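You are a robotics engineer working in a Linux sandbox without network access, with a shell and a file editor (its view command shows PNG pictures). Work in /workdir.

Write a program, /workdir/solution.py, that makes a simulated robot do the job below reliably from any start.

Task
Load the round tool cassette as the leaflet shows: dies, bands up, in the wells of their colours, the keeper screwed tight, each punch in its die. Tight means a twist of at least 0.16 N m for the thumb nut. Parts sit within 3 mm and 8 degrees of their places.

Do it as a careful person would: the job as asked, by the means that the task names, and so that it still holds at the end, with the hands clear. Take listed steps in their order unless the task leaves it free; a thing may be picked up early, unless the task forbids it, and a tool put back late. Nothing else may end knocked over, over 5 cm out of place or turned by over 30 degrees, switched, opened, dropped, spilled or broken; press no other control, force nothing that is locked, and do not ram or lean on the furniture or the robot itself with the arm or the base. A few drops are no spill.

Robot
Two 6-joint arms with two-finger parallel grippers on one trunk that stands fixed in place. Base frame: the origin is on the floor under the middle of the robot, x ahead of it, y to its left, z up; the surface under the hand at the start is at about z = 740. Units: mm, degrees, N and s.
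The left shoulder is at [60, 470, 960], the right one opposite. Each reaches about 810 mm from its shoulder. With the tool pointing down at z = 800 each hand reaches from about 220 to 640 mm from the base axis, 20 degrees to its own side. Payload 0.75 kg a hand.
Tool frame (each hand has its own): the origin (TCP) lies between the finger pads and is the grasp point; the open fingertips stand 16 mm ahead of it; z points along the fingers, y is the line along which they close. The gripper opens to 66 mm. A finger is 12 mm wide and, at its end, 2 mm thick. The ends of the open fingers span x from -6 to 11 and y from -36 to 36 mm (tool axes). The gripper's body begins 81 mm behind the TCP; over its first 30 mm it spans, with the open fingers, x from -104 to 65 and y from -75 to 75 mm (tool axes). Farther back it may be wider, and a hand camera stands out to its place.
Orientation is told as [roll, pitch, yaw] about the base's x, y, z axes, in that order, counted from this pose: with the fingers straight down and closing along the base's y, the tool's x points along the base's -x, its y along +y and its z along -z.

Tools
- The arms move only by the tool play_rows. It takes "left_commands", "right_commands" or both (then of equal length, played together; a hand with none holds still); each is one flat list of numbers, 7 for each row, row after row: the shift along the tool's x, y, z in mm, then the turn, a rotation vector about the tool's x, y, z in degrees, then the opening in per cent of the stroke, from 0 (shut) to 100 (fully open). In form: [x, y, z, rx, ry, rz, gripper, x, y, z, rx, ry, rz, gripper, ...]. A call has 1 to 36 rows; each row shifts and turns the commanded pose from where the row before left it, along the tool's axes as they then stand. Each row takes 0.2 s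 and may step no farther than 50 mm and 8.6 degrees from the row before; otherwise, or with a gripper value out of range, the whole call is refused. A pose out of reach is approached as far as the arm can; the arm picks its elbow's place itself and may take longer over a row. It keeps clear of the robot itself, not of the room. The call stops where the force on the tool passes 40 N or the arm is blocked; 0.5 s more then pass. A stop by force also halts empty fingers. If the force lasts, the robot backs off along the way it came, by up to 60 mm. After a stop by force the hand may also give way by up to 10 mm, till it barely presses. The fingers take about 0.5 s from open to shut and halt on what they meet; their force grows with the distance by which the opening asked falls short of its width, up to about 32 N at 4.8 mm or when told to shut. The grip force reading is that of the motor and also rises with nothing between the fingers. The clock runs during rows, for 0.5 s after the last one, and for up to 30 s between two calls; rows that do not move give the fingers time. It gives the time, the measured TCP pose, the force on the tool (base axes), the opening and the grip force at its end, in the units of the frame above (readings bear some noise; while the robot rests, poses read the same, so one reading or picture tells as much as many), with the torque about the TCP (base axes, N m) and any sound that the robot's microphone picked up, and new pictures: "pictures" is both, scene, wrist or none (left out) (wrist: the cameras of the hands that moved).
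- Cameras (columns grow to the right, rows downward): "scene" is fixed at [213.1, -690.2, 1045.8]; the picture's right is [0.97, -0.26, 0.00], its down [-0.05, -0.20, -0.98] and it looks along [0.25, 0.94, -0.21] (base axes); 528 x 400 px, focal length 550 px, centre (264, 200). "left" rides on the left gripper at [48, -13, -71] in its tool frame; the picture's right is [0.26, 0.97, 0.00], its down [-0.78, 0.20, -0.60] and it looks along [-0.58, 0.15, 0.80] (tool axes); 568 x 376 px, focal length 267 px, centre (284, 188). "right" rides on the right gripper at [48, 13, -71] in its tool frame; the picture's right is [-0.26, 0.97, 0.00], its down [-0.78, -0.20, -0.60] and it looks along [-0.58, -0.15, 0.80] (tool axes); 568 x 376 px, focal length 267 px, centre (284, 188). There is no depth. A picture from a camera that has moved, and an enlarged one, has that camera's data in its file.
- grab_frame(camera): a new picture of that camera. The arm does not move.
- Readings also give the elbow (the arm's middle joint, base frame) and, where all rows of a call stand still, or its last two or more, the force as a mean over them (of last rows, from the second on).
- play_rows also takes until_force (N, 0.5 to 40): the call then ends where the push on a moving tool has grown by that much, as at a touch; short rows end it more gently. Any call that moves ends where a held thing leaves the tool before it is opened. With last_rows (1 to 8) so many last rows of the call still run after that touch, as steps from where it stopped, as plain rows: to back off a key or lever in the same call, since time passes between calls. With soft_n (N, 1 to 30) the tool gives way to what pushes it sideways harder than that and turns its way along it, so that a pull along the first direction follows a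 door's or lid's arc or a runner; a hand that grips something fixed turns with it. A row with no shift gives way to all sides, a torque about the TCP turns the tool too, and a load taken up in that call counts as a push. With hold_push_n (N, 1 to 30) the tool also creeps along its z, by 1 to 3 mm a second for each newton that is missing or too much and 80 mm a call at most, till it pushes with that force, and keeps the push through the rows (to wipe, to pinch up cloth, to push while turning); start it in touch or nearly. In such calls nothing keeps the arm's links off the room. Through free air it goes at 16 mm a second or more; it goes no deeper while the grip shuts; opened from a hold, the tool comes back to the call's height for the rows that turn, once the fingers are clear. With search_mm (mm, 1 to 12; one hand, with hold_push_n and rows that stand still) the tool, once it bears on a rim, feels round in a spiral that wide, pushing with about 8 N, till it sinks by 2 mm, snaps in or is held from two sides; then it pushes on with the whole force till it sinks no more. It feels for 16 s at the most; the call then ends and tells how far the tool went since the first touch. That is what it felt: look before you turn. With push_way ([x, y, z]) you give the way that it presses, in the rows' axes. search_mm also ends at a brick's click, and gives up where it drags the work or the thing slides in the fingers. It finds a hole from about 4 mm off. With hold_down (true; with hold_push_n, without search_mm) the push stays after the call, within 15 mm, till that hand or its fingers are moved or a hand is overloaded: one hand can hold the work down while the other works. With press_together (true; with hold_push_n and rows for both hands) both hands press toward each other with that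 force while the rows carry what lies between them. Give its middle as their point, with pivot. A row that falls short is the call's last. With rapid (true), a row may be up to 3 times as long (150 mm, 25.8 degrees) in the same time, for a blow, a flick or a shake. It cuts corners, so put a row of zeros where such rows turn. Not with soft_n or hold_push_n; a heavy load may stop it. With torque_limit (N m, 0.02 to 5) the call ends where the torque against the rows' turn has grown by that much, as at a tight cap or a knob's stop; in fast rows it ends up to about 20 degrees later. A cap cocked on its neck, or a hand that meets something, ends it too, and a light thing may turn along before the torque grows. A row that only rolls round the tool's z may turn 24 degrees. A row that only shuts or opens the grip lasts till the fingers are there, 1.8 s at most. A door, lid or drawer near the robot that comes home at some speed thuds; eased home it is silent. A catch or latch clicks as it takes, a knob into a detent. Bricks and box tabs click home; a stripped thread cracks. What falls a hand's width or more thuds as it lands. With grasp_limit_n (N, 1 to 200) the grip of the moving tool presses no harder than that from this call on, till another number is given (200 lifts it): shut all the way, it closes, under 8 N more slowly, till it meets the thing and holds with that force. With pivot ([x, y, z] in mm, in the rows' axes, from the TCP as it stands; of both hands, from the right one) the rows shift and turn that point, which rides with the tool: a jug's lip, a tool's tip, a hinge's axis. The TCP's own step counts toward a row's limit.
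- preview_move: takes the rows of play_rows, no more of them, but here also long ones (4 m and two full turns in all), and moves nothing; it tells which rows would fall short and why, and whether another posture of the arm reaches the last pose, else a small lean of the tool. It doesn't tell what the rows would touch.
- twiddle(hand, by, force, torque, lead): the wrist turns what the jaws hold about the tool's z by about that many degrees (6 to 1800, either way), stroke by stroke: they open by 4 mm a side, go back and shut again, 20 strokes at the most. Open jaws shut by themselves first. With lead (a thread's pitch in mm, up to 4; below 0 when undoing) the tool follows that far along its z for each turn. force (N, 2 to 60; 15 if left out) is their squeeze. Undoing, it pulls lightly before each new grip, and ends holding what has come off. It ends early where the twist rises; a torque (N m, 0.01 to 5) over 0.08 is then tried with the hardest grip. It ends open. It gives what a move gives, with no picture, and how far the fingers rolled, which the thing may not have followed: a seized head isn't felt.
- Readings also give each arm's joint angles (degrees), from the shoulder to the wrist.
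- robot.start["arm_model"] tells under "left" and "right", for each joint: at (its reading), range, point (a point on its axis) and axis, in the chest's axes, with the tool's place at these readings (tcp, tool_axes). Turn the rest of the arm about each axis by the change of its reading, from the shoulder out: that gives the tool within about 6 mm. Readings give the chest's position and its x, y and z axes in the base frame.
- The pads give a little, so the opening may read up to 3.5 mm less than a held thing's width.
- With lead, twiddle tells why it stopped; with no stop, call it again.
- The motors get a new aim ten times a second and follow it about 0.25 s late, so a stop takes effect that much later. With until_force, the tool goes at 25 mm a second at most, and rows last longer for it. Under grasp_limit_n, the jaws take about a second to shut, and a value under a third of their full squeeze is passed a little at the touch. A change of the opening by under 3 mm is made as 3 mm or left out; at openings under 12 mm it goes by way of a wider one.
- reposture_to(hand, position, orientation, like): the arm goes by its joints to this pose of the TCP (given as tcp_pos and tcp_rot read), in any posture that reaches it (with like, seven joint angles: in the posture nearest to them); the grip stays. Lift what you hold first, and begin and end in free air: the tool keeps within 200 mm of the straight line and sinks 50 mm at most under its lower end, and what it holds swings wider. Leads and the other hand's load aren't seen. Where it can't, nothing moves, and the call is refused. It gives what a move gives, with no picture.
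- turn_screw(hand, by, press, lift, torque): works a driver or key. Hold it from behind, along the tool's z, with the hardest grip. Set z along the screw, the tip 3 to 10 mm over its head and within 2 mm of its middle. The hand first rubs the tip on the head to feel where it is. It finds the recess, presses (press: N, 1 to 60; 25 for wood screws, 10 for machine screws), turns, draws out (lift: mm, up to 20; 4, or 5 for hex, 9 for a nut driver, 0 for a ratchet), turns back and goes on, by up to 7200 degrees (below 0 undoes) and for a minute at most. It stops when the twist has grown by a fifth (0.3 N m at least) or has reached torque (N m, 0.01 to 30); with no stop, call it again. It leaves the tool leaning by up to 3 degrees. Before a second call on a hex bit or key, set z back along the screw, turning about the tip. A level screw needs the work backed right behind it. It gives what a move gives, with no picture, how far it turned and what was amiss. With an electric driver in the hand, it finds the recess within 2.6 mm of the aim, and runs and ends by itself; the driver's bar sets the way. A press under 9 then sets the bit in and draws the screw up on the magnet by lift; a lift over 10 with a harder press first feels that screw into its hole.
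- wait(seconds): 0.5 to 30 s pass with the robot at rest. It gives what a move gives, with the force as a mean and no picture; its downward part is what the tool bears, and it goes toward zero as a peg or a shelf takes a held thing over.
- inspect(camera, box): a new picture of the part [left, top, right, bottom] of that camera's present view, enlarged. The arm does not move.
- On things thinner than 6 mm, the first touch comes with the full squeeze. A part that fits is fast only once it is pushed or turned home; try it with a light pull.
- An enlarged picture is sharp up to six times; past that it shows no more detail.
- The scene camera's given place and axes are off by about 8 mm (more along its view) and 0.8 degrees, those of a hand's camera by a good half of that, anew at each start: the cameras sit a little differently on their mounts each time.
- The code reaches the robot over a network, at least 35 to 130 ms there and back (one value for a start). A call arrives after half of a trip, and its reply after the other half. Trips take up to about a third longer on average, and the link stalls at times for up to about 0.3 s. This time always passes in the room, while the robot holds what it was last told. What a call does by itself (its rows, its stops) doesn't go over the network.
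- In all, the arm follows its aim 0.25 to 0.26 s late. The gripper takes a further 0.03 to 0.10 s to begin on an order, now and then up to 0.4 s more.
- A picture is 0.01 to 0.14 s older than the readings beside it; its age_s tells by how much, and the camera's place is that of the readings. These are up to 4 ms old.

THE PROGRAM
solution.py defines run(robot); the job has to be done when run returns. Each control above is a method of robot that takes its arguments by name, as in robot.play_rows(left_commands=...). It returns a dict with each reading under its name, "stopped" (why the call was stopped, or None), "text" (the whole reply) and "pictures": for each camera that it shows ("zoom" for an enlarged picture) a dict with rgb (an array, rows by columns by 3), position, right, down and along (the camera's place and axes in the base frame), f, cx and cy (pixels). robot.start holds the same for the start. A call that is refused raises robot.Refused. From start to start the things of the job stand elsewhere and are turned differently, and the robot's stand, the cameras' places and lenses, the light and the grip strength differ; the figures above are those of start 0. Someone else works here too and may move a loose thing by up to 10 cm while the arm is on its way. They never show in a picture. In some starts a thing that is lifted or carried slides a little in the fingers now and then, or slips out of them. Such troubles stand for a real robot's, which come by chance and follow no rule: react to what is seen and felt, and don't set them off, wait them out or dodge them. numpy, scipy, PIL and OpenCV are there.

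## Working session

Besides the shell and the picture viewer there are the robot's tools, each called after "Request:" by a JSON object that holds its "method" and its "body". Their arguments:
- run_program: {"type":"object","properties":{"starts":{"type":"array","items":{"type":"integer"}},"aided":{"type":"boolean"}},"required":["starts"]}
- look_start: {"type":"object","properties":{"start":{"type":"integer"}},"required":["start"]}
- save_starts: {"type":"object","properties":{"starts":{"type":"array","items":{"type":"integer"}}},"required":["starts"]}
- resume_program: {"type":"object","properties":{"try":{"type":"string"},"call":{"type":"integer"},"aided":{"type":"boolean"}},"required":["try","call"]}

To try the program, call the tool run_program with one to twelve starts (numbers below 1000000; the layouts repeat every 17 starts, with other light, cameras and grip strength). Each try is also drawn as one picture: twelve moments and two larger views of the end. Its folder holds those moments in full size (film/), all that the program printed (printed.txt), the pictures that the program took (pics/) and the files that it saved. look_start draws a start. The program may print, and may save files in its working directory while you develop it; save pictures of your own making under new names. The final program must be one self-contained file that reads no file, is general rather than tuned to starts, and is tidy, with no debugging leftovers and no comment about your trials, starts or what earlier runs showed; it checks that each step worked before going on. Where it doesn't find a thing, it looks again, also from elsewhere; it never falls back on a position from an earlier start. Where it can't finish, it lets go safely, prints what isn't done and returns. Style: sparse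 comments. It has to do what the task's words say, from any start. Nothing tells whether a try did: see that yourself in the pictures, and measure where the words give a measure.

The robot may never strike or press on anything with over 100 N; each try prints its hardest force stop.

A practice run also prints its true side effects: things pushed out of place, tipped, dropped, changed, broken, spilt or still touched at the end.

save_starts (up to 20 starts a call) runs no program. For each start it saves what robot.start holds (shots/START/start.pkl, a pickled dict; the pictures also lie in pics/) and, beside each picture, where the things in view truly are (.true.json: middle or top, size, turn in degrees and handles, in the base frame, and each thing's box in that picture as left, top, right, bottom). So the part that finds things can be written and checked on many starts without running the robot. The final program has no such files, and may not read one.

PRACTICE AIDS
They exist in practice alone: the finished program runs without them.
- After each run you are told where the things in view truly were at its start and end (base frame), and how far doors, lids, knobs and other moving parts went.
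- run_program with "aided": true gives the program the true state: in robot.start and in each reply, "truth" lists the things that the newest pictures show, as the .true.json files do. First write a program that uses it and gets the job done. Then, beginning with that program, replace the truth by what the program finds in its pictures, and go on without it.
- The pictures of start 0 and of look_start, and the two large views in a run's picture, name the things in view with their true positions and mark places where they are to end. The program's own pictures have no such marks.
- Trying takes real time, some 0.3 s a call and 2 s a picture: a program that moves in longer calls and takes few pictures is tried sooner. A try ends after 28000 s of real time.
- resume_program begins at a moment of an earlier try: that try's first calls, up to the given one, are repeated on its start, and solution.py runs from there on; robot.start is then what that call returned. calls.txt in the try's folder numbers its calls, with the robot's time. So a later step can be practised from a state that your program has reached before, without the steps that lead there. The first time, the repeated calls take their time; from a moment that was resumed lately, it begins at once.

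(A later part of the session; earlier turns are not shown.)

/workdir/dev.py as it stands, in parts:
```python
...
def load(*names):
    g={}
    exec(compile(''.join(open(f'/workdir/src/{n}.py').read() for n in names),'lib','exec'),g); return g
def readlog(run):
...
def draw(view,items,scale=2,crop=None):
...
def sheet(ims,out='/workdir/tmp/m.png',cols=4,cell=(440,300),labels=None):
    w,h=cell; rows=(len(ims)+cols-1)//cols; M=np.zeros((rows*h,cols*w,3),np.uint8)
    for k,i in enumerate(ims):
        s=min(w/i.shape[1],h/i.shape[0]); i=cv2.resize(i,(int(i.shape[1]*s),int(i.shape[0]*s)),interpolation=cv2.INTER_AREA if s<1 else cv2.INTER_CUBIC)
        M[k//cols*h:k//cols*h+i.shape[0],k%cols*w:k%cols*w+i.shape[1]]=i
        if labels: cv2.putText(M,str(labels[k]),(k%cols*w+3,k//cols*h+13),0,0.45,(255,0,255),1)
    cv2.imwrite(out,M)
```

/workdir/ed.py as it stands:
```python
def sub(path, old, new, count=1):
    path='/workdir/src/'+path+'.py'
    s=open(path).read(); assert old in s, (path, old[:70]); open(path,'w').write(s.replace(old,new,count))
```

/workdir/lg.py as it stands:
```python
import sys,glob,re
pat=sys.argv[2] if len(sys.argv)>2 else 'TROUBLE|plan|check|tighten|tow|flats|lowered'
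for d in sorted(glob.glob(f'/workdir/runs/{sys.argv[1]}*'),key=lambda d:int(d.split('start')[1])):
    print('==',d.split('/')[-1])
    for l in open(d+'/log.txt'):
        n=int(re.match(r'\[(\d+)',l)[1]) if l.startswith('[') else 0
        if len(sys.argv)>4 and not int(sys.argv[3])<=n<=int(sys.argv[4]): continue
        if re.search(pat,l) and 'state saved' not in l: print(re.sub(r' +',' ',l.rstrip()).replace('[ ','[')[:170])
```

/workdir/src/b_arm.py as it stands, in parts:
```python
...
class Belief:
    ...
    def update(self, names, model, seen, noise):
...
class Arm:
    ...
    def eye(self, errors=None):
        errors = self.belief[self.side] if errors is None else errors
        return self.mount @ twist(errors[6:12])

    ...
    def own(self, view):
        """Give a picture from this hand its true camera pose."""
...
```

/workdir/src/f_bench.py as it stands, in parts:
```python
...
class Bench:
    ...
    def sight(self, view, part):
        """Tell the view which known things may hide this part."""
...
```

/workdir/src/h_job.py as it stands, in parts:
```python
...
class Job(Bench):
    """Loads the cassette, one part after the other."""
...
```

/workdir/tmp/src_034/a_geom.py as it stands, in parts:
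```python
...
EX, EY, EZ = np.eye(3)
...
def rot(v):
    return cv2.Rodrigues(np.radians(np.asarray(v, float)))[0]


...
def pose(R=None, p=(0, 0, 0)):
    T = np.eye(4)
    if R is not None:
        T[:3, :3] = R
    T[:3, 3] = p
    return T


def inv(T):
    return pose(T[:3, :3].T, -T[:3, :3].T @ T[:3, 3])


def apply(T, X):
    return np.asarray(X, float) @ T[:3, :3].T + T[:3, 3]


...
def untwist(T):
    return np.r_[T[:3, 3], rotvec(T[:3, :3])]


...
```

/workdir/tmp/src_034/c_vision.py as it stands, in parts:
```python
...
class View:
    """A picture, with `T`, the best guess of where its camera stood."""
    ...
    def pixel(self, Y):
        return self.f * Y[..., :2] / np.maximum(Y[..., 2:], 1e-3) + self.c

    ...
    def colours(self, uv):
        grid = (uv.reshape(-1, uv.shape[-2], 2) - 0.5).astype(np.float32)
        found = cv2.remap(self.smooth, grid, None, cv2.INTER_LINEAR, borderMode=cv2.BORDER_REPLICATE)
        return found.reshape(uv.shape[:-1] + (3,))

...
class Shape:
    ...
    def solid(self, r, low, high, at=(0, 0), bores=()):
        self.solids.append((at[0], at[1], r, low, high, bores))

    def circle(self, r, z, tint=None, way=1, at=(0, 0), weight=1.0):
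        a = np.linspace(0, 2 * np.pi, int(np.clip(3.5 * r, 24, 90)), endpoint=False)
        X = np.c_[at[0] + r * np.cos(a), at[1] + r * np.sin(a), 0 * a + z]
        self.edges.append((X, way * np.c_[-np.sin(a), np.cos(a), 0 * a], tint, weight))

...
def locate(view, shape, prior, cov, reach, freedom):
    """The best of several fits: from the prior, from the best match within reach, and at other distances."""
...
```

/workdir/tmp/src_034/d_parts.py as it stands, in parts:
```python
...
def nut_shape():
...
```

```bash
cd /workdir && python3 lg.py 040_start332 '.' 322 400 | cut -c1-150 | head -70
```

```text
== 040_start332
[325 453s] TRUTH nut [383.0, 30.0, 785.0] -162.0 180 | believed lost 0 [0. 0. 8.] 0
[325 453s] TRUTH base [368.0, -14.0, 769.0] 39.0 0 | believed loose 0 [369.68 -10.04 768.98] 39
[325 453s] travel right [356.3 -30.65 925. ] level 0 room 74.1 rows 23
[328 458s] confirm nut [(0.37, 0), (0.35, 90), (0.31, 90), (0.33, 180)] [395.73 54.62 740. 0. ]
[329 458s] confirm nut [(0.0, 180)] [520.72 -188.77 740. 0. ]
[329 458s] travel right [341.87 -12.11 925. ] level 0 room 88.9 rows 8
[332 462s] confirm nut [(0.33, 0), (0.28, 90), (0.28, 90), (0.23, 180)] [390.37 54.45 740. 0. ]
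[332 462s] travel right [378.9 -37.04 925. ] level 0 room 87.3 rows 14
[334 467s] travel right [306.03 -105.3 925. ] level 87 room 57.8 rows 8
[337 470s] confirm nut [(0.27, 0), (0.22, 90), (0.25, 90), (0.26, 180)] [405.1 68. 740. 0. ]
[337 470s] travel right [356.3 -30.65 925. ] level 87 room 56.6 rows 5
[340 473s] confirm nut [(0.34, 0), (0.35, 90), (0.31, 90), (0.28, 180)] [395.87 54.83 740. 0. ]
[341 473s] confirm nut [(0.0, 180)] [521.3 -186.7 740. 0. ]
[342 473s] rummage nut 0.64 [385.26 38.06 770.88 7.54 -4.65 -0. ] 30.0 True
[342 473s] distinct nut 18 19
[342 473s] judge nut [6.14 50.19 -18.11 7.96 -3.92 10.96] False
[342 473s] TRUTH nut [383.0, 30.0, 785.0] -162.0 180 | believed askew 180 [384.62 37.01 778.78] 58
[342 473s] TRUTH base [368.0, -14.0, 769.0] 39.0 0 | believed loose 0 [369.68 -10.04 768.98] 39
[342 473s] plan nut left cost 2.2 lean -9 yaw -112 open 52.0 rest None
[342 473s] travel right [270. -440. 1090.] level 87 room 92.8 rows 15
[343 481s] travel left [381.43 35.95 874.54] level 88 room 96.7 rows 16
[345 485s] fit base 0 0.7 miss [2.44 -0.62 0.39 -0.06 -0.08 -0.46] surprise 0.4
[346 485s] check nut 0.66 [-5.59 -2.4 1.89 -5.5 11.87 0.35]
[346 485s] judge nut [7.54 44.42 -17.1 -6.63 -0.65 68.6 ] False
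[346 485s] plan nut left cost 3.7 lean -1 yaw 38 open 52.0 rest None
[346 485s] travel left [377.94 41.17 875.27] level 0 room 84.6 rows 22
[348 493s] fit base 0 0.75 miss [0.55 0.01 -0.38 0.13 0. 0.41] surprise 1.1
[349 493s] check nut 0.66 [1.1 1.49 -0.56 3.67 -2.32 0.39]
[349 493s] judge nut [6.76 45.89 -17.85 -2.02 -0.47 69.22] False
[351 496s] fit base 0 0.72 miss [0.11 0.05 -0.3 0.08 -0.17 0.16] surprise 0.9
[352 496s] check nut 0.55 [0.34 0.53 0.12 1.68 -0.59 0.03]
[352 496s] judge nut [6.31 46.29 -17.76 -0.19 0.04 69.32] False
[353 498s] at grip [-0.84 1.16 -1.44]
[359 505s] held nut 0.61 [-1.48 0.61 0.87 -0.66 -2.24 0.05] gap 28.9
[359 505s] TRUTH nut [380.0, 31.0, 842.0] -158.0 178 | believed held 180 [0. 0. 8.] 0
[359 505s] TRUTH base [368.0, -14.0, 769.0] 39.0 0 | believed loose 0 [368.57 -10.25 768.98] 39
[359 505s] put 1.1 7.5
[359 505s] travel left [370.81 -8.33 839.63] level 0 room 2.9 rows 3
[361 506s] fit base 0 0.72 miss [-0.23 -0.07 0.37 0.03 0.08 -0.15] surprise 0.8
[362 506s] held nut 0.61 [-0.06 -0.09 0.02 -0.28 0.12 -0.01] gap 28.9
[362 506s] put 1.2 7.5
[364 508s] fit base 0 0.7 miss [-0.01 -0.31 0.24 0.05 -0.03 -0.11] surprise 1.4
[365 508s] held nut 0.61 [-0.04 0.07 -0.06 0.23 0.07 -0.02] gap 28.9
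[366 511s] hover [0.63 -0.2 -0.21] [0.04 -0.1 0.13]
[367 512s] lowered 2.0 [0.05 1. 2.12] [3.9, -6.1, 4.6]
[368 520s] stroke False 160 True 0.05 [-0.09 0.52 -4.92] 28.9
[372 526s] held nut 0.61 [1.43 -2.25 -2.1 -2.36 -5.67 -0.04] gap 44.1
[372 526s] regrip [-0.47 -1.61 5.81] [0.92 2.23 -5.33 3.82 -7.41 65.09] [1.2 -2. 0. ]
[373 527s] hover [0.67 -2.24 2.88] [-0.28 -0.16 0.04]
[375 530s] hover [0.13 0.17 -0.9 ] [0.06 0.12 -0.05]
[376 531s] TRUTH nut [367.0, -13.0, 797.0] -51.0 180 | believed askew 180 [367.45 -9.1 791.58] 125
[376 531s] TRUTH base [367.0, -13.0, 769.0] 39.0 0 | believed loose 0 [368.37 -10.08 768.98] 39
[377 544s] stroke True -1 True 0.04 [-1.83 -0.66 0.13] 29.2
[378 552s] stroke True 160 True 0.1 [0.06 1.01 -0.19] 29.2
[382 558s] held nut 0.61 [0.3 -1.32 -1.35 -0.08 0.58 -0.12] gap 44.1
[382 558s] regrip [-0.8 -0.9 1.38] [1.09 2.1 -5.19 3.22 -6.73 63.31] [0.2 0.19 0. ]
[383 560s] TRUTH nut [366.0, -13.0, 797.0] -14.0 180 | believed askew 180 [367.56 -8.95 791.73] 123
[383 560s] TRUTH base [367.0, -12.0, 769.0] 39.0 0 | believed loose 0 [368.37 -10.08 768.98] 39
[384 570s] stroke True 1 True -0.01 [-0.75 0.89 0.61] 29.2
[385 578s] stroke True 160 True 0.05 [-0.08 0.56 -0.07] 29.2
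[389 584s] held nut 0.64 [1.71 0.21 -1.5 0.14 -0.48 0.01] gap 44.1
[389 584s] regrip [-2.57 0.22 2.62] [0.87 2.67 -4.96 3.5 -6.45 63. ] [0.79 0.34 0. ]
[390 585s] hover [-0.24 1.62 -1.04] [0.23 0.05 -0.21]
[392 587s] hover [0.94 -0.8 1.14] [-0.13 -0.12 0.29]
[394 590s] hover [-0.28 -0.03 -0.56] [0.07 -0.08 0.19]
[395 591s] TRUTH nut [367.0, -13.0, 797.0] 26.0 180 | believed askew 180 [367. -8.81 791.96] 122
[395 591s] TRUTH base [367.0, -12.0, 769.0] 39.0 0 | believed loose 0 [368.37 -10.08 768.98] 39
[396 603s] stroke True 1 True 0.1 [-1.25 -0.78 -0.08] 28.9
[397 614s] stroke True 161 True 0.08 [-0.19 -0. -0.69] 28.9
```

```bash
cd /workdir && cat src/c_vision.py | sed -n 1,320p
```

```text
# ---------------------------------------------------------------- pictures

TINTS = {'red': (1.0, -0.7, -0.3), 'yellow': (0.5, 0.5, -1.0), 'blue': (-0.8, -0.2, 1.0),
         'brass': (1.0, 0.0, -1.0), 'dark': (-0.33, -0.33, -0.33)}
MARGIN = 150


def has_colour(rgb, colour):
    r, g, b = np.moveaxis(rgb, -1, 0)
    warm = np.minimum(np.minimum(r, 1.7 * g), 3.2 * g - 0.6 * r)
    a, c, least = {'red': (r, g, 0.22), 'yellow': (np.minimum(r, 1.15 * g), b, 0.3), 'blue': (b, r, 0.2),
                   'brass': (warm, b, 0.18), 'wood': (warm, b, 0.1)}[colour]
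    return (a - c) / (np.abs(a) + c + 25) > least


class View:
    """A picture, with `T`, the best guess of where its camera stood."""

    def __init__(self, picture, gains=(1, 1, 1)):
        self.rgb = np.asarray(picture['rgb'], np.float32) * np.float32(gains)
        self.f, self.c = picture['f'], np.array([picture['cx'], picture['cy']])
        axes = np.array([picture['right'], picture['down'], picture['along']], float).T
        self.T = pose(Rotation.from_matrix(axes).as_matrix(), picture['position'])
        self.size = np.array(self.rgb.shape[1::-1])
        self.smooth = cv2.GaussianBlur(self.rgb, (0, 0), 0.8)
        self.arm, self.blockers, self.maps = None, [], {}

    def pixel(self, Y):
        return self.f * Y[..., :2] / np.maximum(Y[..., 2:], 1e-3) + self.c

    def project(self, X):
        return self.pixel(apply(inv(self.T), X))

    def ray(self, uv):
        uv = np.asarray(uv, float)
        return np.concatenate([(uv - self.c) / self.f, np.ones(uv.shape[:-1] + (1,))], -1) @ self.T[:3, :3].T

    def on_level(self, uv, z):
        d = self.ray(uv)
        return self.T[:3, 3] + d * ((z - self.T[2, 3]) / np.minimum(d[..., 2:], -1e-3))

    def inside(self, uv, margin=2):
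        return np.all((uv > margin) & (uv < self.size - margin), axis=-1)

    def colours(self, uv):
        grid = (uv.reshape(-1, uv.shape[-2], 2) - 0.5).astype(np.float32)
        found = cv2.remap(self.smooth, grid, None, cv2.INTER_LINEAR, borderMode=cv2.BORDER_REPLICATE)
        return found.reshape(uv.shape[:-1] + (3,))

    def edge_map(self, scale, angle, tint):
        """Where the picture, shrunk by `scale`, has edges that face one of 16 ways; with a margin all round."""
        if scale not in self.maps:
            small = cv2.resize(self.rgb, None, fx=scale, fy=scale, interpolation=cv2.INTER_AREA)
            small = cv2.GaussianBlur(small, (0, 0), 0.9)
            level = small.mean(2, keepdims=True) + 40
            self.maps[scale] = [cv2.Sobel(small, cv2.CV_32F, i, 1 - i, scale=0.125) / level for i in (1, 0)]
        key = (scale, angle if any(tint) else angle % 8, tint)
        if key not in self.maps:
            (gx, gy), c, s = self.maps[scale], math.cos(angle * np.pi / 8), math.sin(angle * np.pi / 8)
            across, lengthwise = c * gx + s * gy, c * gy - s * gx
            if any(tint):
                g = across @ np.float32(tint) - 0.8 * np.abs(lengthwise @ np.float32(tint))
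            else:
                g = (np.abs(across) - 0.8 * np.abs(lengthwise)) @ np.full(3, 1 / 3, np.float32)
            g = np.maximum(g, 0) ** 2
            self.maps[key] = np.pad(cv2.dilate(g / (g + 0.03 ** 2), np.ones((2, 2))), MARGIN)
        return self.maps[key]

    def patches(self, colour, small, large):
        """Pixels in the middle of patches of this colour whose size (square mm, on the table) is in this range."""
        mask = cv2.morphologyEx(np.uint8(has_colour(self.smooth, colour)), cv2.MORPH_CLOSE, np.ones((3, 3)))
        _, _, stats, middles = cv2.connectedComponentsWithStats(mask)
        depth = apply(inv(self.T), self.on_level(middles[1:], TABLE + 20))[:, 2]
        size = stats[1:, cv2.CC_STAT_AREA] * (depth / self.f) ** 2
        return middles[1:][(small < size) & (size < large)] + 0.5

    def on_mat(self, at, radius):
        """Whether a bluish or green mat shows round this place, as it does not on the leaflet."""
        ring = np.array([(radius + more) * heading(a) for more in (8, 18, 28) for a in range(0, 360, 15)])
        uv = self.project(ring + (*at[:2], TABLE))
        colours = self.colours(uv)
        colours = colours[self.inside(uv) & (colours.mean(1) > 45)]
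        r, g, b = (colours / (colours.mean(1, keepdims=True) + 10)).T
        return np.sum(((0.05 < b - r) & (b - r < 0.3)) | (g - np.maximum(r, b) > 0.04)) > 0.25 * len(r)

    def open_to(self, Y):
        """Which points (camera frame) lie in the picture with nothing known before them."""
        seen = (Y[:, 2] > 5) & self.inside(self.pixel(Y))
        for T, solid in self.blockers:
            back = inv(T)
            seen &= ~solid.hides(back[:3, 3], apply(back, Y))
        return seen


def white_balance(view):
    """Gains that give the mat in the middle of the table its plain bluish grey."""
    x, y = np.meshgrid(np.arange(300, 560, 6.0), np.arange(-60, 240, 6.0))
    uv = view.project(np.c_[x.ravel(), y.ravel(), np.full(x.size, TABLE)])
    u, v = uv[view.inside(uv)].astype(int).T
    pixels = view.smooth[v, u]
    pixels = pixels[pixels.mean(1) > 50]
    if len(pixels) < 30:
        return np.ones(3)
    return np.array([0.93, 0.99, 1.08]) / np.median(pixels / pixels.mean(1, keepdims=True), axis=0)


class Hull:
    """A convex solid."""

    def __init__(self, corners):
        self.planes = np.unique(ConvexHull(corners).equations.round(3), axis=0)

    def hides(self, eye, X):
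        start = self.planes[:, :3] @ eye + self.planes[:, 3]
        rate = (X - eye) @ self.planes[:, :3].T
        t = -start / np.where(np.abs(rate) < 1e-9, 1e-9, rate)
        enter = np.where(rate < 0, t, 0).max(1)
        leave = np.where(rate >= 0, t, 1).min(1)
        return np.maximum(enter, 0) < np.minimum(leave, 1)


class Shape:
    """A part: upright cylinders that hide things, and the edges that show in pictures.

    An edge is (points, tangents, tint); its tint, if any, lies to the left of its tangent."""

    def __init__(self):
        self.solids, self.edges, self.flanks = [], [], []

    def solid(self, r, low, high, at=(0, 0), bores=()):
        self.solids.append((at[0], at[1], r, low, high, bores))

    def circle(self, r, z, tint=None, way=1, at=(0, 0), weight=1.0):
        a = np.linspace(0, 2 * np.pi, int(np.clip(3.5 * r, 24, 90)), endpoint=False)
        X = np.c_[at[0] + r * np.cos(a), at[1] + r * np.sin(a), 0 * a + z]
        self.edges.append((X, way * np.c_[-np.sin(a), np.cos(a), 0 * a], tint, weight))

    def line(self, a, b, tint=None, weight=1.0):
        a, b = np.asarray(a, float), np.asarray(b, float)
        s = np.linspace(0.12, 0.88, int(np.clip(norm(b - a) / 1.5, 4, 20)))[:, None]
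        self.edges.append((a + s * (b - a), np.tile(unit(b - a), (len(s), 1)), tint, weight))

    def hexagon(self, flats, z, turn=0.0, weight=1.0):
        corner = lambda k: heading(turn + 60 * k) * flats / math.sqrt(3) + z * EZ
        for k in range(6):
            self.line(corner(k), corner(k + 1), weight=weight)

    def flank(self, r, low, high, tint=None, weight=1.0):
        self.flanks.append((np.zeros(3), r, low, high, tint, weight))

    def add(self, other, T):
        """Take in another shape that stands upright at T."""
        x, y, z = T[:3, 3]
        self.edges += [(apply(T, X), along @ T[:3, :3].T, *rest) for X, along, *rest in other.edges]
        self.flanks += [(apply(T, at), *rest) for at, *rest in other.flanks]
        self.solids += [(x + a, y + b, r, low + z, high + z, bores) for a, b, r, low, high, bores in other.solids]

    def hides(self, eye, X, grow=0.0):
        d = X - eye
        a = np.maximum((d[:, :2] ** 2).sum(1), 1e-9)
        dz = np.where(np.abs(d[:, 2]) < 1e-9, 1e-9, d[:, 2])
        hidden = np.zeros(len(X), bool)
        for x, y, r, low, high, bores in self.solids:
            o = eye[:2] - (x, y)
            b = d[:, :2] @ o
            root = np.sqrt(np.maximum(b * b - a * (o @ o - (r + grow) ** 2), 0))
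            t1, t2 = (low - grow - eye[2]) / dz, (high + grow - eye[2]) / dz
            enter = np.maximum(np.maximum((-b - root) / a, np.minimum(t1, t2)), 0)
            leave = np.minimum(np.minimum((-b + root) / a, np.maximum(t1, t2)), 1)
            through = enter < leave
            for at, width in bores:
                through &= np.maximum(*(np.linalg.norm(o + t[:, None] * d[:, :2] - at, axis=1) for t in (enter, leave))) > width
            hidden |= through
        return hidden

    def outline(self, eye):
        """The edges seen from `eye`: points, tangents, tints, weights, edge numbers."""
        edges = list(self.edges)
        for foot, r, low, high, tint, weight in self.flanks:
            far = norm((eye - foot)[:2])
            if far > r + 1:
                z = np.linspace(low + 0.5, high - 0.5, int(np.clip((high - low) / 1.5, 3, 20)))
                for side in (1, -1):
                    at = foot + r * heading(bearing(eye - foot) + side * math.degrees(math.acos(r / far)))
                    edges.append((at + z[:, None] * EZ, np.tile(side * EZ, (len(z), 1)), tint, weight))
        each = [len(e[0]) for e in edges]
        X, along = np.vstack([e[0] for e in edges]), np.vstack([e[1] for e in edges])
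        tint = np.repeat([TINTS.get(e[2], (0, 0, 0)) for e in edges], each, axis=0)
        weight, number = np.repeat([e[3] for e in edges], each), np.repeat(np.arange(len(edges)), each)
        seen = ~self.hides(eye, X, -0.12)
        return X[seen], along[seen], tint[seen], weight[seen], number[seen]


class Edges:
    """The edges found in a view near those of a shape at pose C (camera frame)."""

    def __init__(self, view, shape, C, reach):
        X, along, tint, weight, number = shape.outline(inv(C)[:3, 3])
        Y = apply(C, X)
        seen = view.open_to(Y)
        self.share = min(1.0, seen.sum() / min(0.35 * len(seen) + 1, 70))
        self.view, self.X, self.weight, self.number = view, X[seen], weight[seen], number[seen]
        if not seen.any():
            return
        Y, tint = Y[seen], tint[seen]
        self.tinted = np.abs(tint).sum(1) > 0
        self.uv = view.pixel(Y)
        tangent = unit(view.pixel(Y + 0.05 * along[seen] @ C[:3, :3].T) - self.uv)
        self.normal = np.c_[tangent[:, 1], -tangent[:, 0]]
        n = int(math.ceil(reach)) + 2
        steps = np.arange(-n, n + 1.0)
        line = self.uv[:, None] + steps[None, :, None] * self.normal[:, None]
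        strip = sum(view.colours(line + k * tangent[:, None]) for k in (-1.5, 0, 1.5)) / 3
        slope = (strip[:, 2:] - strip[:, :-2]) / 2
        level = strip[:, 1:-1].mean(2) + 40
        plain = np.linalg.norm(slope, axis=2) / math.sqrt(3)
        power = np.where(self.tinted[:, None], (slope * tint[:, None]).sum(2), plain)
        left, mid, right = power[:, :-2], power[:, 1:-1], power[:, 2:]
        peak = (mid >= left) & (mid > right) & (mid > 0) & view.inside(line[:, 2:-2])
        self.offset = steps[2:-2] + np.where(peak, 0.5 * (left - right) / np.minimum(left - 2 * mid + right, -1e-6), 0)
        strength = (mid / level[:, 1:-1]) ** 2
        self.strength = np.where(peak, strength / (strength + 0.035 ** 2), 0)

    def match(self, C, spread):
        """For each point: how far its edge lies off, how sure that is, and its place."""
        Y = apply(C, self.X)
        moved = ((self.view.pixel(Y) - self.uv) * self.normal).sum(1)
        off = self.offset - moved[:, None]
        w = self.strength ** 2 * np.exp(-0.5 * (off / spread) ** 2)
        total = w.sum(1)
        return (w * off).sum(1) / (total + 1e-9), total / (total + 0.15), Y

    def found(self, C, spread):
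        if not len(self.X):
            return 0.0
        return float(np.average(self.match(C, spread)[1], weights=self.weight))

    def jacobian(self, C, Y):
        n, f = self.normal, self.view.f
        g = f / Y[:, 2:] * np.c_[n, -(n * Y[:, :2]).sum(1) / Y[:, 2]] @ C[:3, :3]
        return np.c_[g, np.radians(np.cross(self.X, g))]


def slide(view, shape, C, reach):
    """Search the picture within `reach` mm for the shape: its best pose there, and how well it matches."""
    X, along, tint, weight, _ = shape.outline(inv(C)[:3, 3])
    Y = apply(C, X)
    depth = max(Y[:, 2].mean(), 20.0)
    scale = min(1.0, 2 ** (round(2 * math.log2(1.1 * depth / view.f)) / 2))
    uv = view.pixel(Y)
    tangent = view.pixel(Y + 0.05 * along @ C[:3, :3].T) - uv
    angle = np.round(np.arctan2(-tangent[:, 0], tangent[:, 1]) * 8 / np.pi).astype(int) % 16
    n = min(math.ceil(reach * view.f * scale / depth), MARGIN // 2)
    corner = np.floor(uv * scale).astype(int) + MARGIN - n
    usable = (Y[:, 2] > 5) & view.inside(uv, (2 - n) / scale)
    score = np.zeros((2 * n + 1, 2 * n + 1), np.float32)
    for (u, v), a, t, w in zip(*(column[usable].tolist() for column in (corner, angle, tint, weight))):
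        score += w * view.edge_map(scale, a, tuple(t))[v:v + 2 * n + 1, u:u + 2 * n + 1]
    score = cv2.GaussianBlur(score / weight.sum(), (0, 0), 0.7)
    v, u = np.unravel_index(score.argmax(), score.shape) if score.any() else (n, n)
    middle = Y.mean(0)
    moved = np.r_[(view.pixel(middle) + (np.array([u, v]) - n) / scale - view.c) / view.f, 1]
    return shifted(C, unit(moved) * norm(middle) - middle), float(score.max())


def refine(view, shape, C, prior, cov, blur=1.5):
    """Fit the shape's edges, starting at C, which may be `blur` mm off.

    Gives the pose, the information that the edges hold about it, and the share of them found."""
    stiff = np.linalg.inv(cov + 1e-6 * np.eye(6))
    mm = view.f / max(C[2, 3], 20.0)
    fine = max(0.7, 0.13 * mm)
    for spread in np.geomspace(max(blur * mm, 1.5), fine, 5):
        edges = Edges(view, shape, C, 2.5 * spread)
        if len(edges.X) < 12:
            return C, np.zeros((6, 6)), 0.0
        for _ in range(3):
            off, sure, Y = edges.match(C, spread)
            J = edges.jacobian(C, Y)
            w = sure * edges.weight * min(1.0, 120 / len(off)) / spread ** 2
            info = (J.T * w) @ J
            C = C @ twist(np.linalg.solve(info + stiff, J.T @ (w * off) - stiff @ untwist(inv(prior) @ C)))
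    return C, info, edges.found(C, fine) * edges.share


def noise_of(info, C):
    """The covariance of a fit; its distance is no better than the sizes it is judged by."""
    far = np.r_[0.004 * inv(C)[:3, 3], 0, 0, 0]
    floor = np.diag(np.square([0.15, 0.15, 0.2, 0.15, 0.15, 0.25]))
    return np.linalg.inv(info + np.diag([1e-4] * 3 + [1e-5] * 3)) + floor + np.outer(far, far)


def surprise(prior, cov, C, info):
    miss = untwist(inv(C) @ prior)
    return math.sqrt(miss @ np.linalg.solve(cov + noise_of(info, C), miss))


def locate(view, shape, prior, cov, reach, freedom):
    """The best of several fits: from the prior, from the best match within reach, and at other distances."""
    first = slide(view, shape, prior, reach)[0]
    ray = unit(first[:3, 3]) * min(math.sqrt(np.trace(freedom[:3, :3])), 5.0)
    starts = [(prior, 0.8), (first, 1.5), (first, 0.6)] + [(shifted(first, k * ray), 0.8) for k in (-1, 1) if norm(ray) > 2]
    fits = [refine(view, shape, C, C, freedom, blur) for C, blur in starts]
    return max(fits, key=lambda fit: fit[2] - 0.003 * min(surprise(prior, cov, *fit[:2]), 7) ** 2)


def spin(view, shape, C, span):
    """Turn the shape about its axis, within this span, to where its edges match best."""
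    spread = max(1.0, 0.4 * view.f / C[2, 3])
    turned = [C @ pose(rot(EZ * a)) for a in np.linspace(-span / 2, span / 2, 1 + 2 * math.ceil(span / 7))]
    return max(turned, key=lambda T: Edges(view, shape, T, 2.5 * spread).found(T, spread))
```

```bash
cd /workdir && cat build.sh fits.py; ls -t t*.py | head -5; grep -l load_state t*.py | tail -3; cat $(ls -t $(grep -l load_state t*.py) | head -1)
```

```text
#!/bin/sh
cd /workdir; cat src/a_geom.py src/b_arm.py src/c_vision.py src/d_parts.py src/e_world.py src/f_bench.py $(ls src/[g-q]_*.py 2>/dev/null) src/rec.py ${1:-exp.py} > solution.py; python3 -m py_compile solution.py; rm -rf __pycache__
import sys
from dev import *
d=sorted(glob.glob(f'/workdir/runs/{sys.argv[1]}*'))[0]
lo,hi=(int(sys.argv[2]),int(sys.argv[3])) if len(sys.argv)>3 else (0,9999)
fs=[f for f in sorted(glob.glob(d+'/fit_*.jpg')) if lo<=int(os.path.basename(f).split('_')[1])<=hi]
cols=int(sys.argv[4]) if len(sys.argv)>4 else 6
w=min(1920//cols,640)
sheet([cv2.imread(f) for f in fs],cols=cols,cell=(w,int(w*.8)),labels=[os.path.basename(f)[4:-4] for f in fs])
t56.py
t55.py
t54.py
t53.py
t52.py
import glob,re,sys,numpy as np
np.set_printoptions(precision=1,suppress=True)
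vec=lambda s:np.array(re.search(r'\[([-\d. e]+)\]',s[s.index('s]')+2:])[1].split(),float)
rows=[]
for run in sorted(sum((glob.glob(f'runs/{p}*') for p in sys.argv[1:]),[])):
    try: L=open(run+'/log.txt').read().split('\n')
    except: continue
    for i,l in enumerate(L):
        if 'lowered 2.0' in l and i+1<len(L) and 'stroke' in L[i+1]:
            h=[x for x in L[:i] if 'hover' in x][-1]
            s=vec(L[i+1]); o=vec(l)
            rg=[x for x in L[i+1:i+30] if 'regrip' in x or 'TROUBLE' in x][0]
            r=re.findall(r'\[([-\d. e]+)\]',rg[rg.index('s]')+2:])
            rows.append((np.hypot(*o[:2]),run[5:],vec(h),o,s,np.array(r[1].split(),float)[:3] if 'regrip' in rg else rg[-25:]))
for r in sorted(rows,key=lambda r:-r[0])[:int(45)]: print('%.1f'%r[0],*r[1:])
print(len(rows), np.percentile([r[0] for r in rows],[25,50,75,90]))
```

```bash
cd /workdir && cat dev.py | head -60; python3 fits.py 040_start332 342 365 4
```

```text
import glob, pickle, sys, os, json
import numpy as np, cv2
np.set_printoptions(precision=2, suppress=True, linewidth=200)
def load(*names):
    g={}
    exec(compile(''.join(open(f'/workdir/src/{n}.py').read() for n in names),'lib','exec'),g); return g
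def readlog(run):
    out=[]
    with open(glob.glob(f'/workdir/runs/{run}*')[0]+'/log.pkl','rb') as f:
        while True:
            try: n,kw,r=pickle.load(f)
            except Exception: break
            for v in (r.get('pictures') or {}).values(): v['rgb']=cv2.imdecode(v['rgb'],1)
            out.append((n,kw,r))
    return out
def draw(view,items,scale=2,crop=None):
    im=np.clip(view.rgb,0,255).astype(np.uint8)[...,::-1]
    im=cv2.resize(im,None,fx=scale,fy=scale,interpolation=cv2.INTER_CUBIC); allu=[]
    for shape,C in items:
        X=shape.outline(np.linalg.inv(C)[:3,3])[0]; Y=X@C[:3,:3].T+C[:3,3]; ok=view.open_to(Y) if len(Y) else []
        for u,o in zip(view.pixel(Y),ok):
            cv2.circle(im,(int((u[0]*scale-0.5)*16),int((u[1]*scale-0.5)*16)),14,(0,255,0) if o else (255,0,255),-1,cv2.LINE_AA,4); allu.append(u)
    if crop is not None and allu:
        a=np.array(allu)*scale; x0,y0=np.maximum(a.min(0)-crop,0).astype(int); x1,y1=(a.max(0)+crop).astype(int); c=im[y0:y1,x0:x1]
        if c.size: im=c
    return im
def sheet(ims,out='/workdir/tmp/m.png',cols=4,cell=(440,300),labels=None):
    w,h=cell; rows=(len(ims)+cols-1)//cols; M=np.zeros((rows*h,cols*w,3),np.uint8)
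    for k,i in enumerate(ims):
        s=min(w/i.shape[1],h/i.shape[0]); i=cv2.resize(i,(int(i.shape[1]*s),int(i.shape[0]*s)),interpolation=cv2.INTER_AREA if s<1 else cv2.INTER_CUBIC)
        M[k//cols*h:k//cols*h+i.shape[0],k%cols*w:k%cols*w+i.shape[1]]=i
        if labels: cv2.putText(M,str(labels[k]),(k%cols*w+3,k//cols*h+13),0,0.45,(255,0,255),1)
    cv2.imwrite(out,M)
```

View /workdir/tmp/m.png

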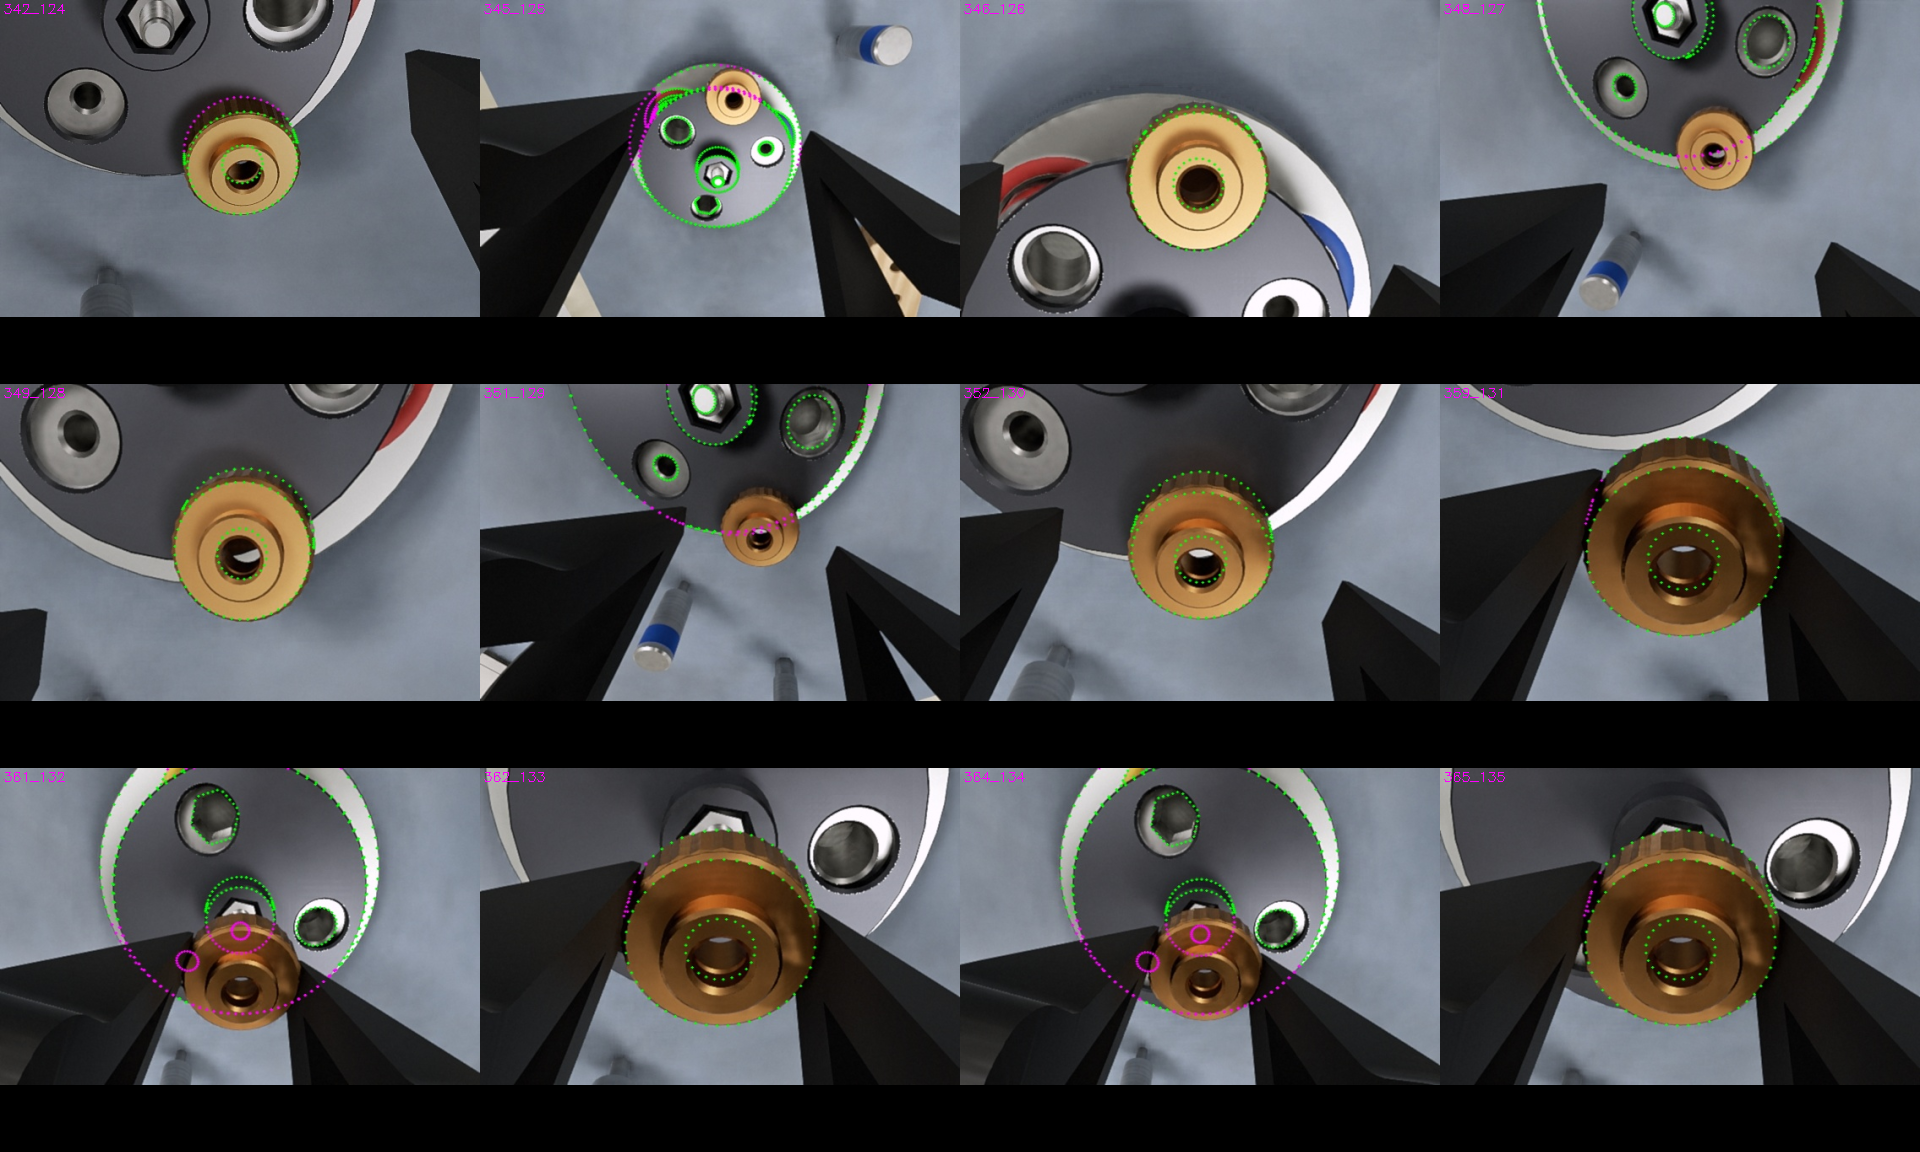

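```bash
cd /workdir && cat > t57.py <<'E'
import sys
from dev import *
g=load('a_geom','b_arm','c_vision','d_parts','e_world','f_bench','g_find','g_plan','h_job'); globals().update(g)
g['log']=lambda *a:None; g['dump']=lambda *a:None
L=readlog('040_start332')
class R: start=L[0][2]
def state(n):
    d=pickle.load(open(f'runs/040_start332/state_{n}.pkl','rb')); b=Job(R); b.belief.__dict__.update(d['belief'])
    for p,s in zip(b.parts,d['parts']): p.__dict__.update({k:s[k] for k in ('pitch','turn','state','last','askew')})
    for a,s in zip(b.arms,d['arms']): a.__dict__.update(s); a.load=next((p for p in b.parts if p.name==s['load']),None)
    return b
def shape2(k):
    s=nut_shape()
    if k>0: s.circle(5.28,0.0)
    if k>1: s.circle(14.37,6.0-0.0)
    if k>2: s.circle(7.4,0.0)
    return s
FLIP=pose(rot(EY*180),22*EZ); ims=[]
for st,n in ((169,169),(216,216),(359,359),(359,362),(359,365),(342,342)):
    b=state(st); arm=next((a for a in b.arms if a.load),b.arms[1])
    view=b.sight(arm.own(View(L[n][2]['pictures']['zoom'],arm.gains)),b.nut)
    prior=inv(arm.eye())@arm.grasp if arm.load else inv(view.T)@b.nut.askew
    cov=np.diag(np.square([2,2,3,4,4,2.]))
    out=[]
    for k in range(4):
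        s=shape2(k); f=[locate(view,s,T,cov,6.0,cov) for T in (prior,prior@FLIP)]
        out.append('%.2f/%.2f'%(f[0][2],f[1][2]))
    print(n,*out,untwist(inv(prior@FLIP)@f[1][0])); ims.append(draw(view,[(s,f[1][0])],2,30))
sheet(ims[2:],cols=4,cell=(480,440))
E
python3 t57.py
```

```text
169 0.80/0.25 0.80/0.26 0.80/0.40 0.80/0.34 [ 0.06  0.04  0.07  0.18 -0.5  -0.03]
216 0.78/0.28 0.78/0.20 0.78/0.39 0.78/0.35 [ 0.09 -0.14 -0.42  0.2   0.74 -0.  ]
359 0.61/0.40 0.61/0.35 0.61/0.43 0.61/0.38 [ 1.81  0.24 -2.33  0.93 -0.02 -0.01]
362 0.60/0.43 0.60/0.36 0.60/0.48 0.60/0.40 [ 1.86  0.22 -2.49  0.84  0.32  0.  ]
365 0.61/0.44 0.61/0.34 0.61/0.47 0.61/0.40 [ 1.92  0.23 -2.63  0.77  0.36  0.01]
342 0.64/0.45 0.64/0.39 0.64/0.52 0.64/0.42 [-0.64 -0.08 -0.95 -0.14  4.83 -0.01]
```

View /workdir/tmp/m.png

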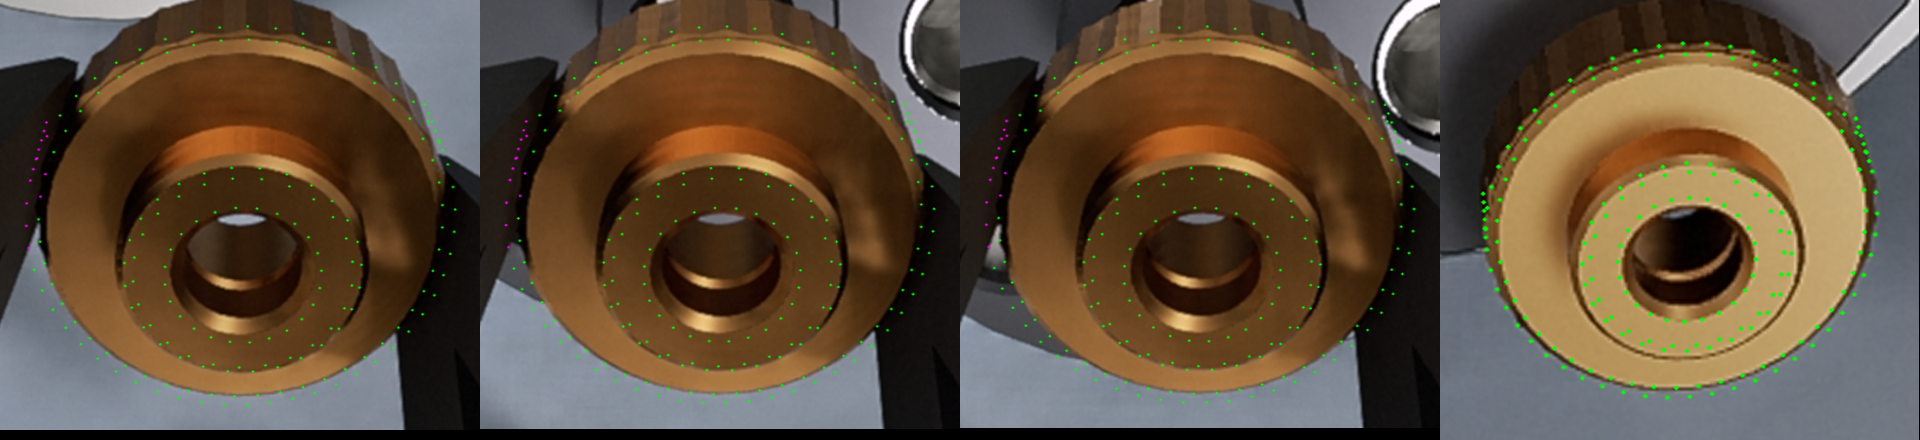

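```bash
cd /workdir && cat > t58.py <<'E'
exec(open('t57.py').read().split('FLIP=')[0])
from scipy.ndimage import maximum_filter
for st,n in ((359,359),(359,362),(342,342)):
    b=state(st); arm=next((a for a in b.arms if a.load),b.arms[1])
    view=b.sight(arm.own(View(L[n][2]['pictures']['zoom'],arm.gains)),b.nut)
    prior=inv(arm.eye())@arm.grasp if arm.load else inv(view.T)@b.nut.askew
    cov=np.diag(np.square([2,2,3,4,4,2.]))
    s=nut_shape(); del s.edges[2]
    C=locate(view,s,prior,cov,6.0,cov)[0]
    rs,zs=np.arange(3,11,0.1),np.arange(15,25,0.1); M=np.zeros((len(rs),len(zs)))
    gr=view.smooth.mean(2)
    a=np.linspace(0,2*np.pi,120,endpoint=False)
    for i,r in enumerate(rs):
        for j,z in enumerate(zs):
            P=lambda r:view.colours(view.pixel(apply(C,np.c_[r*np.cos(a),r*np.sin(a),0*a+z]))).mean(1)
            d=np.abs(P(r+0.12)-P(r-0.12)); M[i,j]=np.mean(d/(d+8))
    pk=np.argwhere((M==maximum_filter(M,7)))
    print(n,[(round(rs[i],1),round(zs[j],1),round(M[i,j],2)) for i,j in sorted(pk,key=lambda p:-M[tuple(p)])[:7]])
E
python3 t58.py | sed 's/np.float64//g'
```

```text
359 [((8.5), (20.9), (0.71)), ((9.0), (20.1), (0.67)), ((4.3), (19.9), (0.65)), ((5.0), (20.9), (0.58)), ((3.4), (17.8), (0.54)), ((3.0), (17.1), (0.47)), ((9.2), (23.0), (0.44))]
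362 [((8.5), (21.0), (0.7)), ((9.0), (20.2), (0.68)), ((4.3), (19.9), (0.63)), ((5.0), (21.0), (0.55)), ((3.3), (17.8), (0.51)), ((9.2), (23.0), (0.43)), ((10.1), (18.4), (0.41))]
342 [((4.9), (23.2), (0.77)), ((4.3), (21.6), (0.73)), ((8.3), (23.4), (0.7)), ((8.5), (22.0), (0.66)), ((3.4), (19.5), (0.65)), ((8.9), (22.4), (0.63)), ((3.0), (18.6), (0.62))]
```

```bash
cd /workdir && python3 - <<'E'
from ed import sub
sub('d_parts','''    s.solid(15.0, 6.0, 15.3)
    s.solid(8.0, 0.3, 6.0)
    s.circle(15.25, 6.0, 'brass', weight=0.5)
    s.circle(14.37, 16.0)
    s.circle(5.28, 16.0)
    s.circle(8.0, 0.3)
''','''    s.solid(15.0, 5.8, 15.3)
    s.solid(8.9, 0.7, 5.8)
    s.circle(15.25, 6.0, 'brass', weight=0.5)
    s.circle(14.37, 16.0)
    s.circle(5.28, 16.0)
    s.circle(14.37, 5.0)
    s.circle(8.5, 0.0)
    s.circle(5.0, 0.0)
''')
E
sed -i 's/22\*EZ/21*EZ/; s/range(4)/range(1)/' t57.py; python3 t57.py
```

```text
169 0.80/0.38 [ 0.06 -0.04 -0.24  0.49  0.37 -0.03]
216 0.78/0.39 [ 0.14 -0.18 -0.55  0.34  0.91  0.02]
359 0.61/0.67 [ 0.03  0.03 -0.08  0.27  0.25 -0.03]
362 0.60/0.66 [ 0.    0.03 -0.01  0.37  0.21 -0.  ]
365 0.61/0.65 [-0.    0.04  0.02  0.23  0.24 -0.  ]
342 0.64/0.68 [-1.55 -0.11 -0.25 -0.24  8.15  0.  ]
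```

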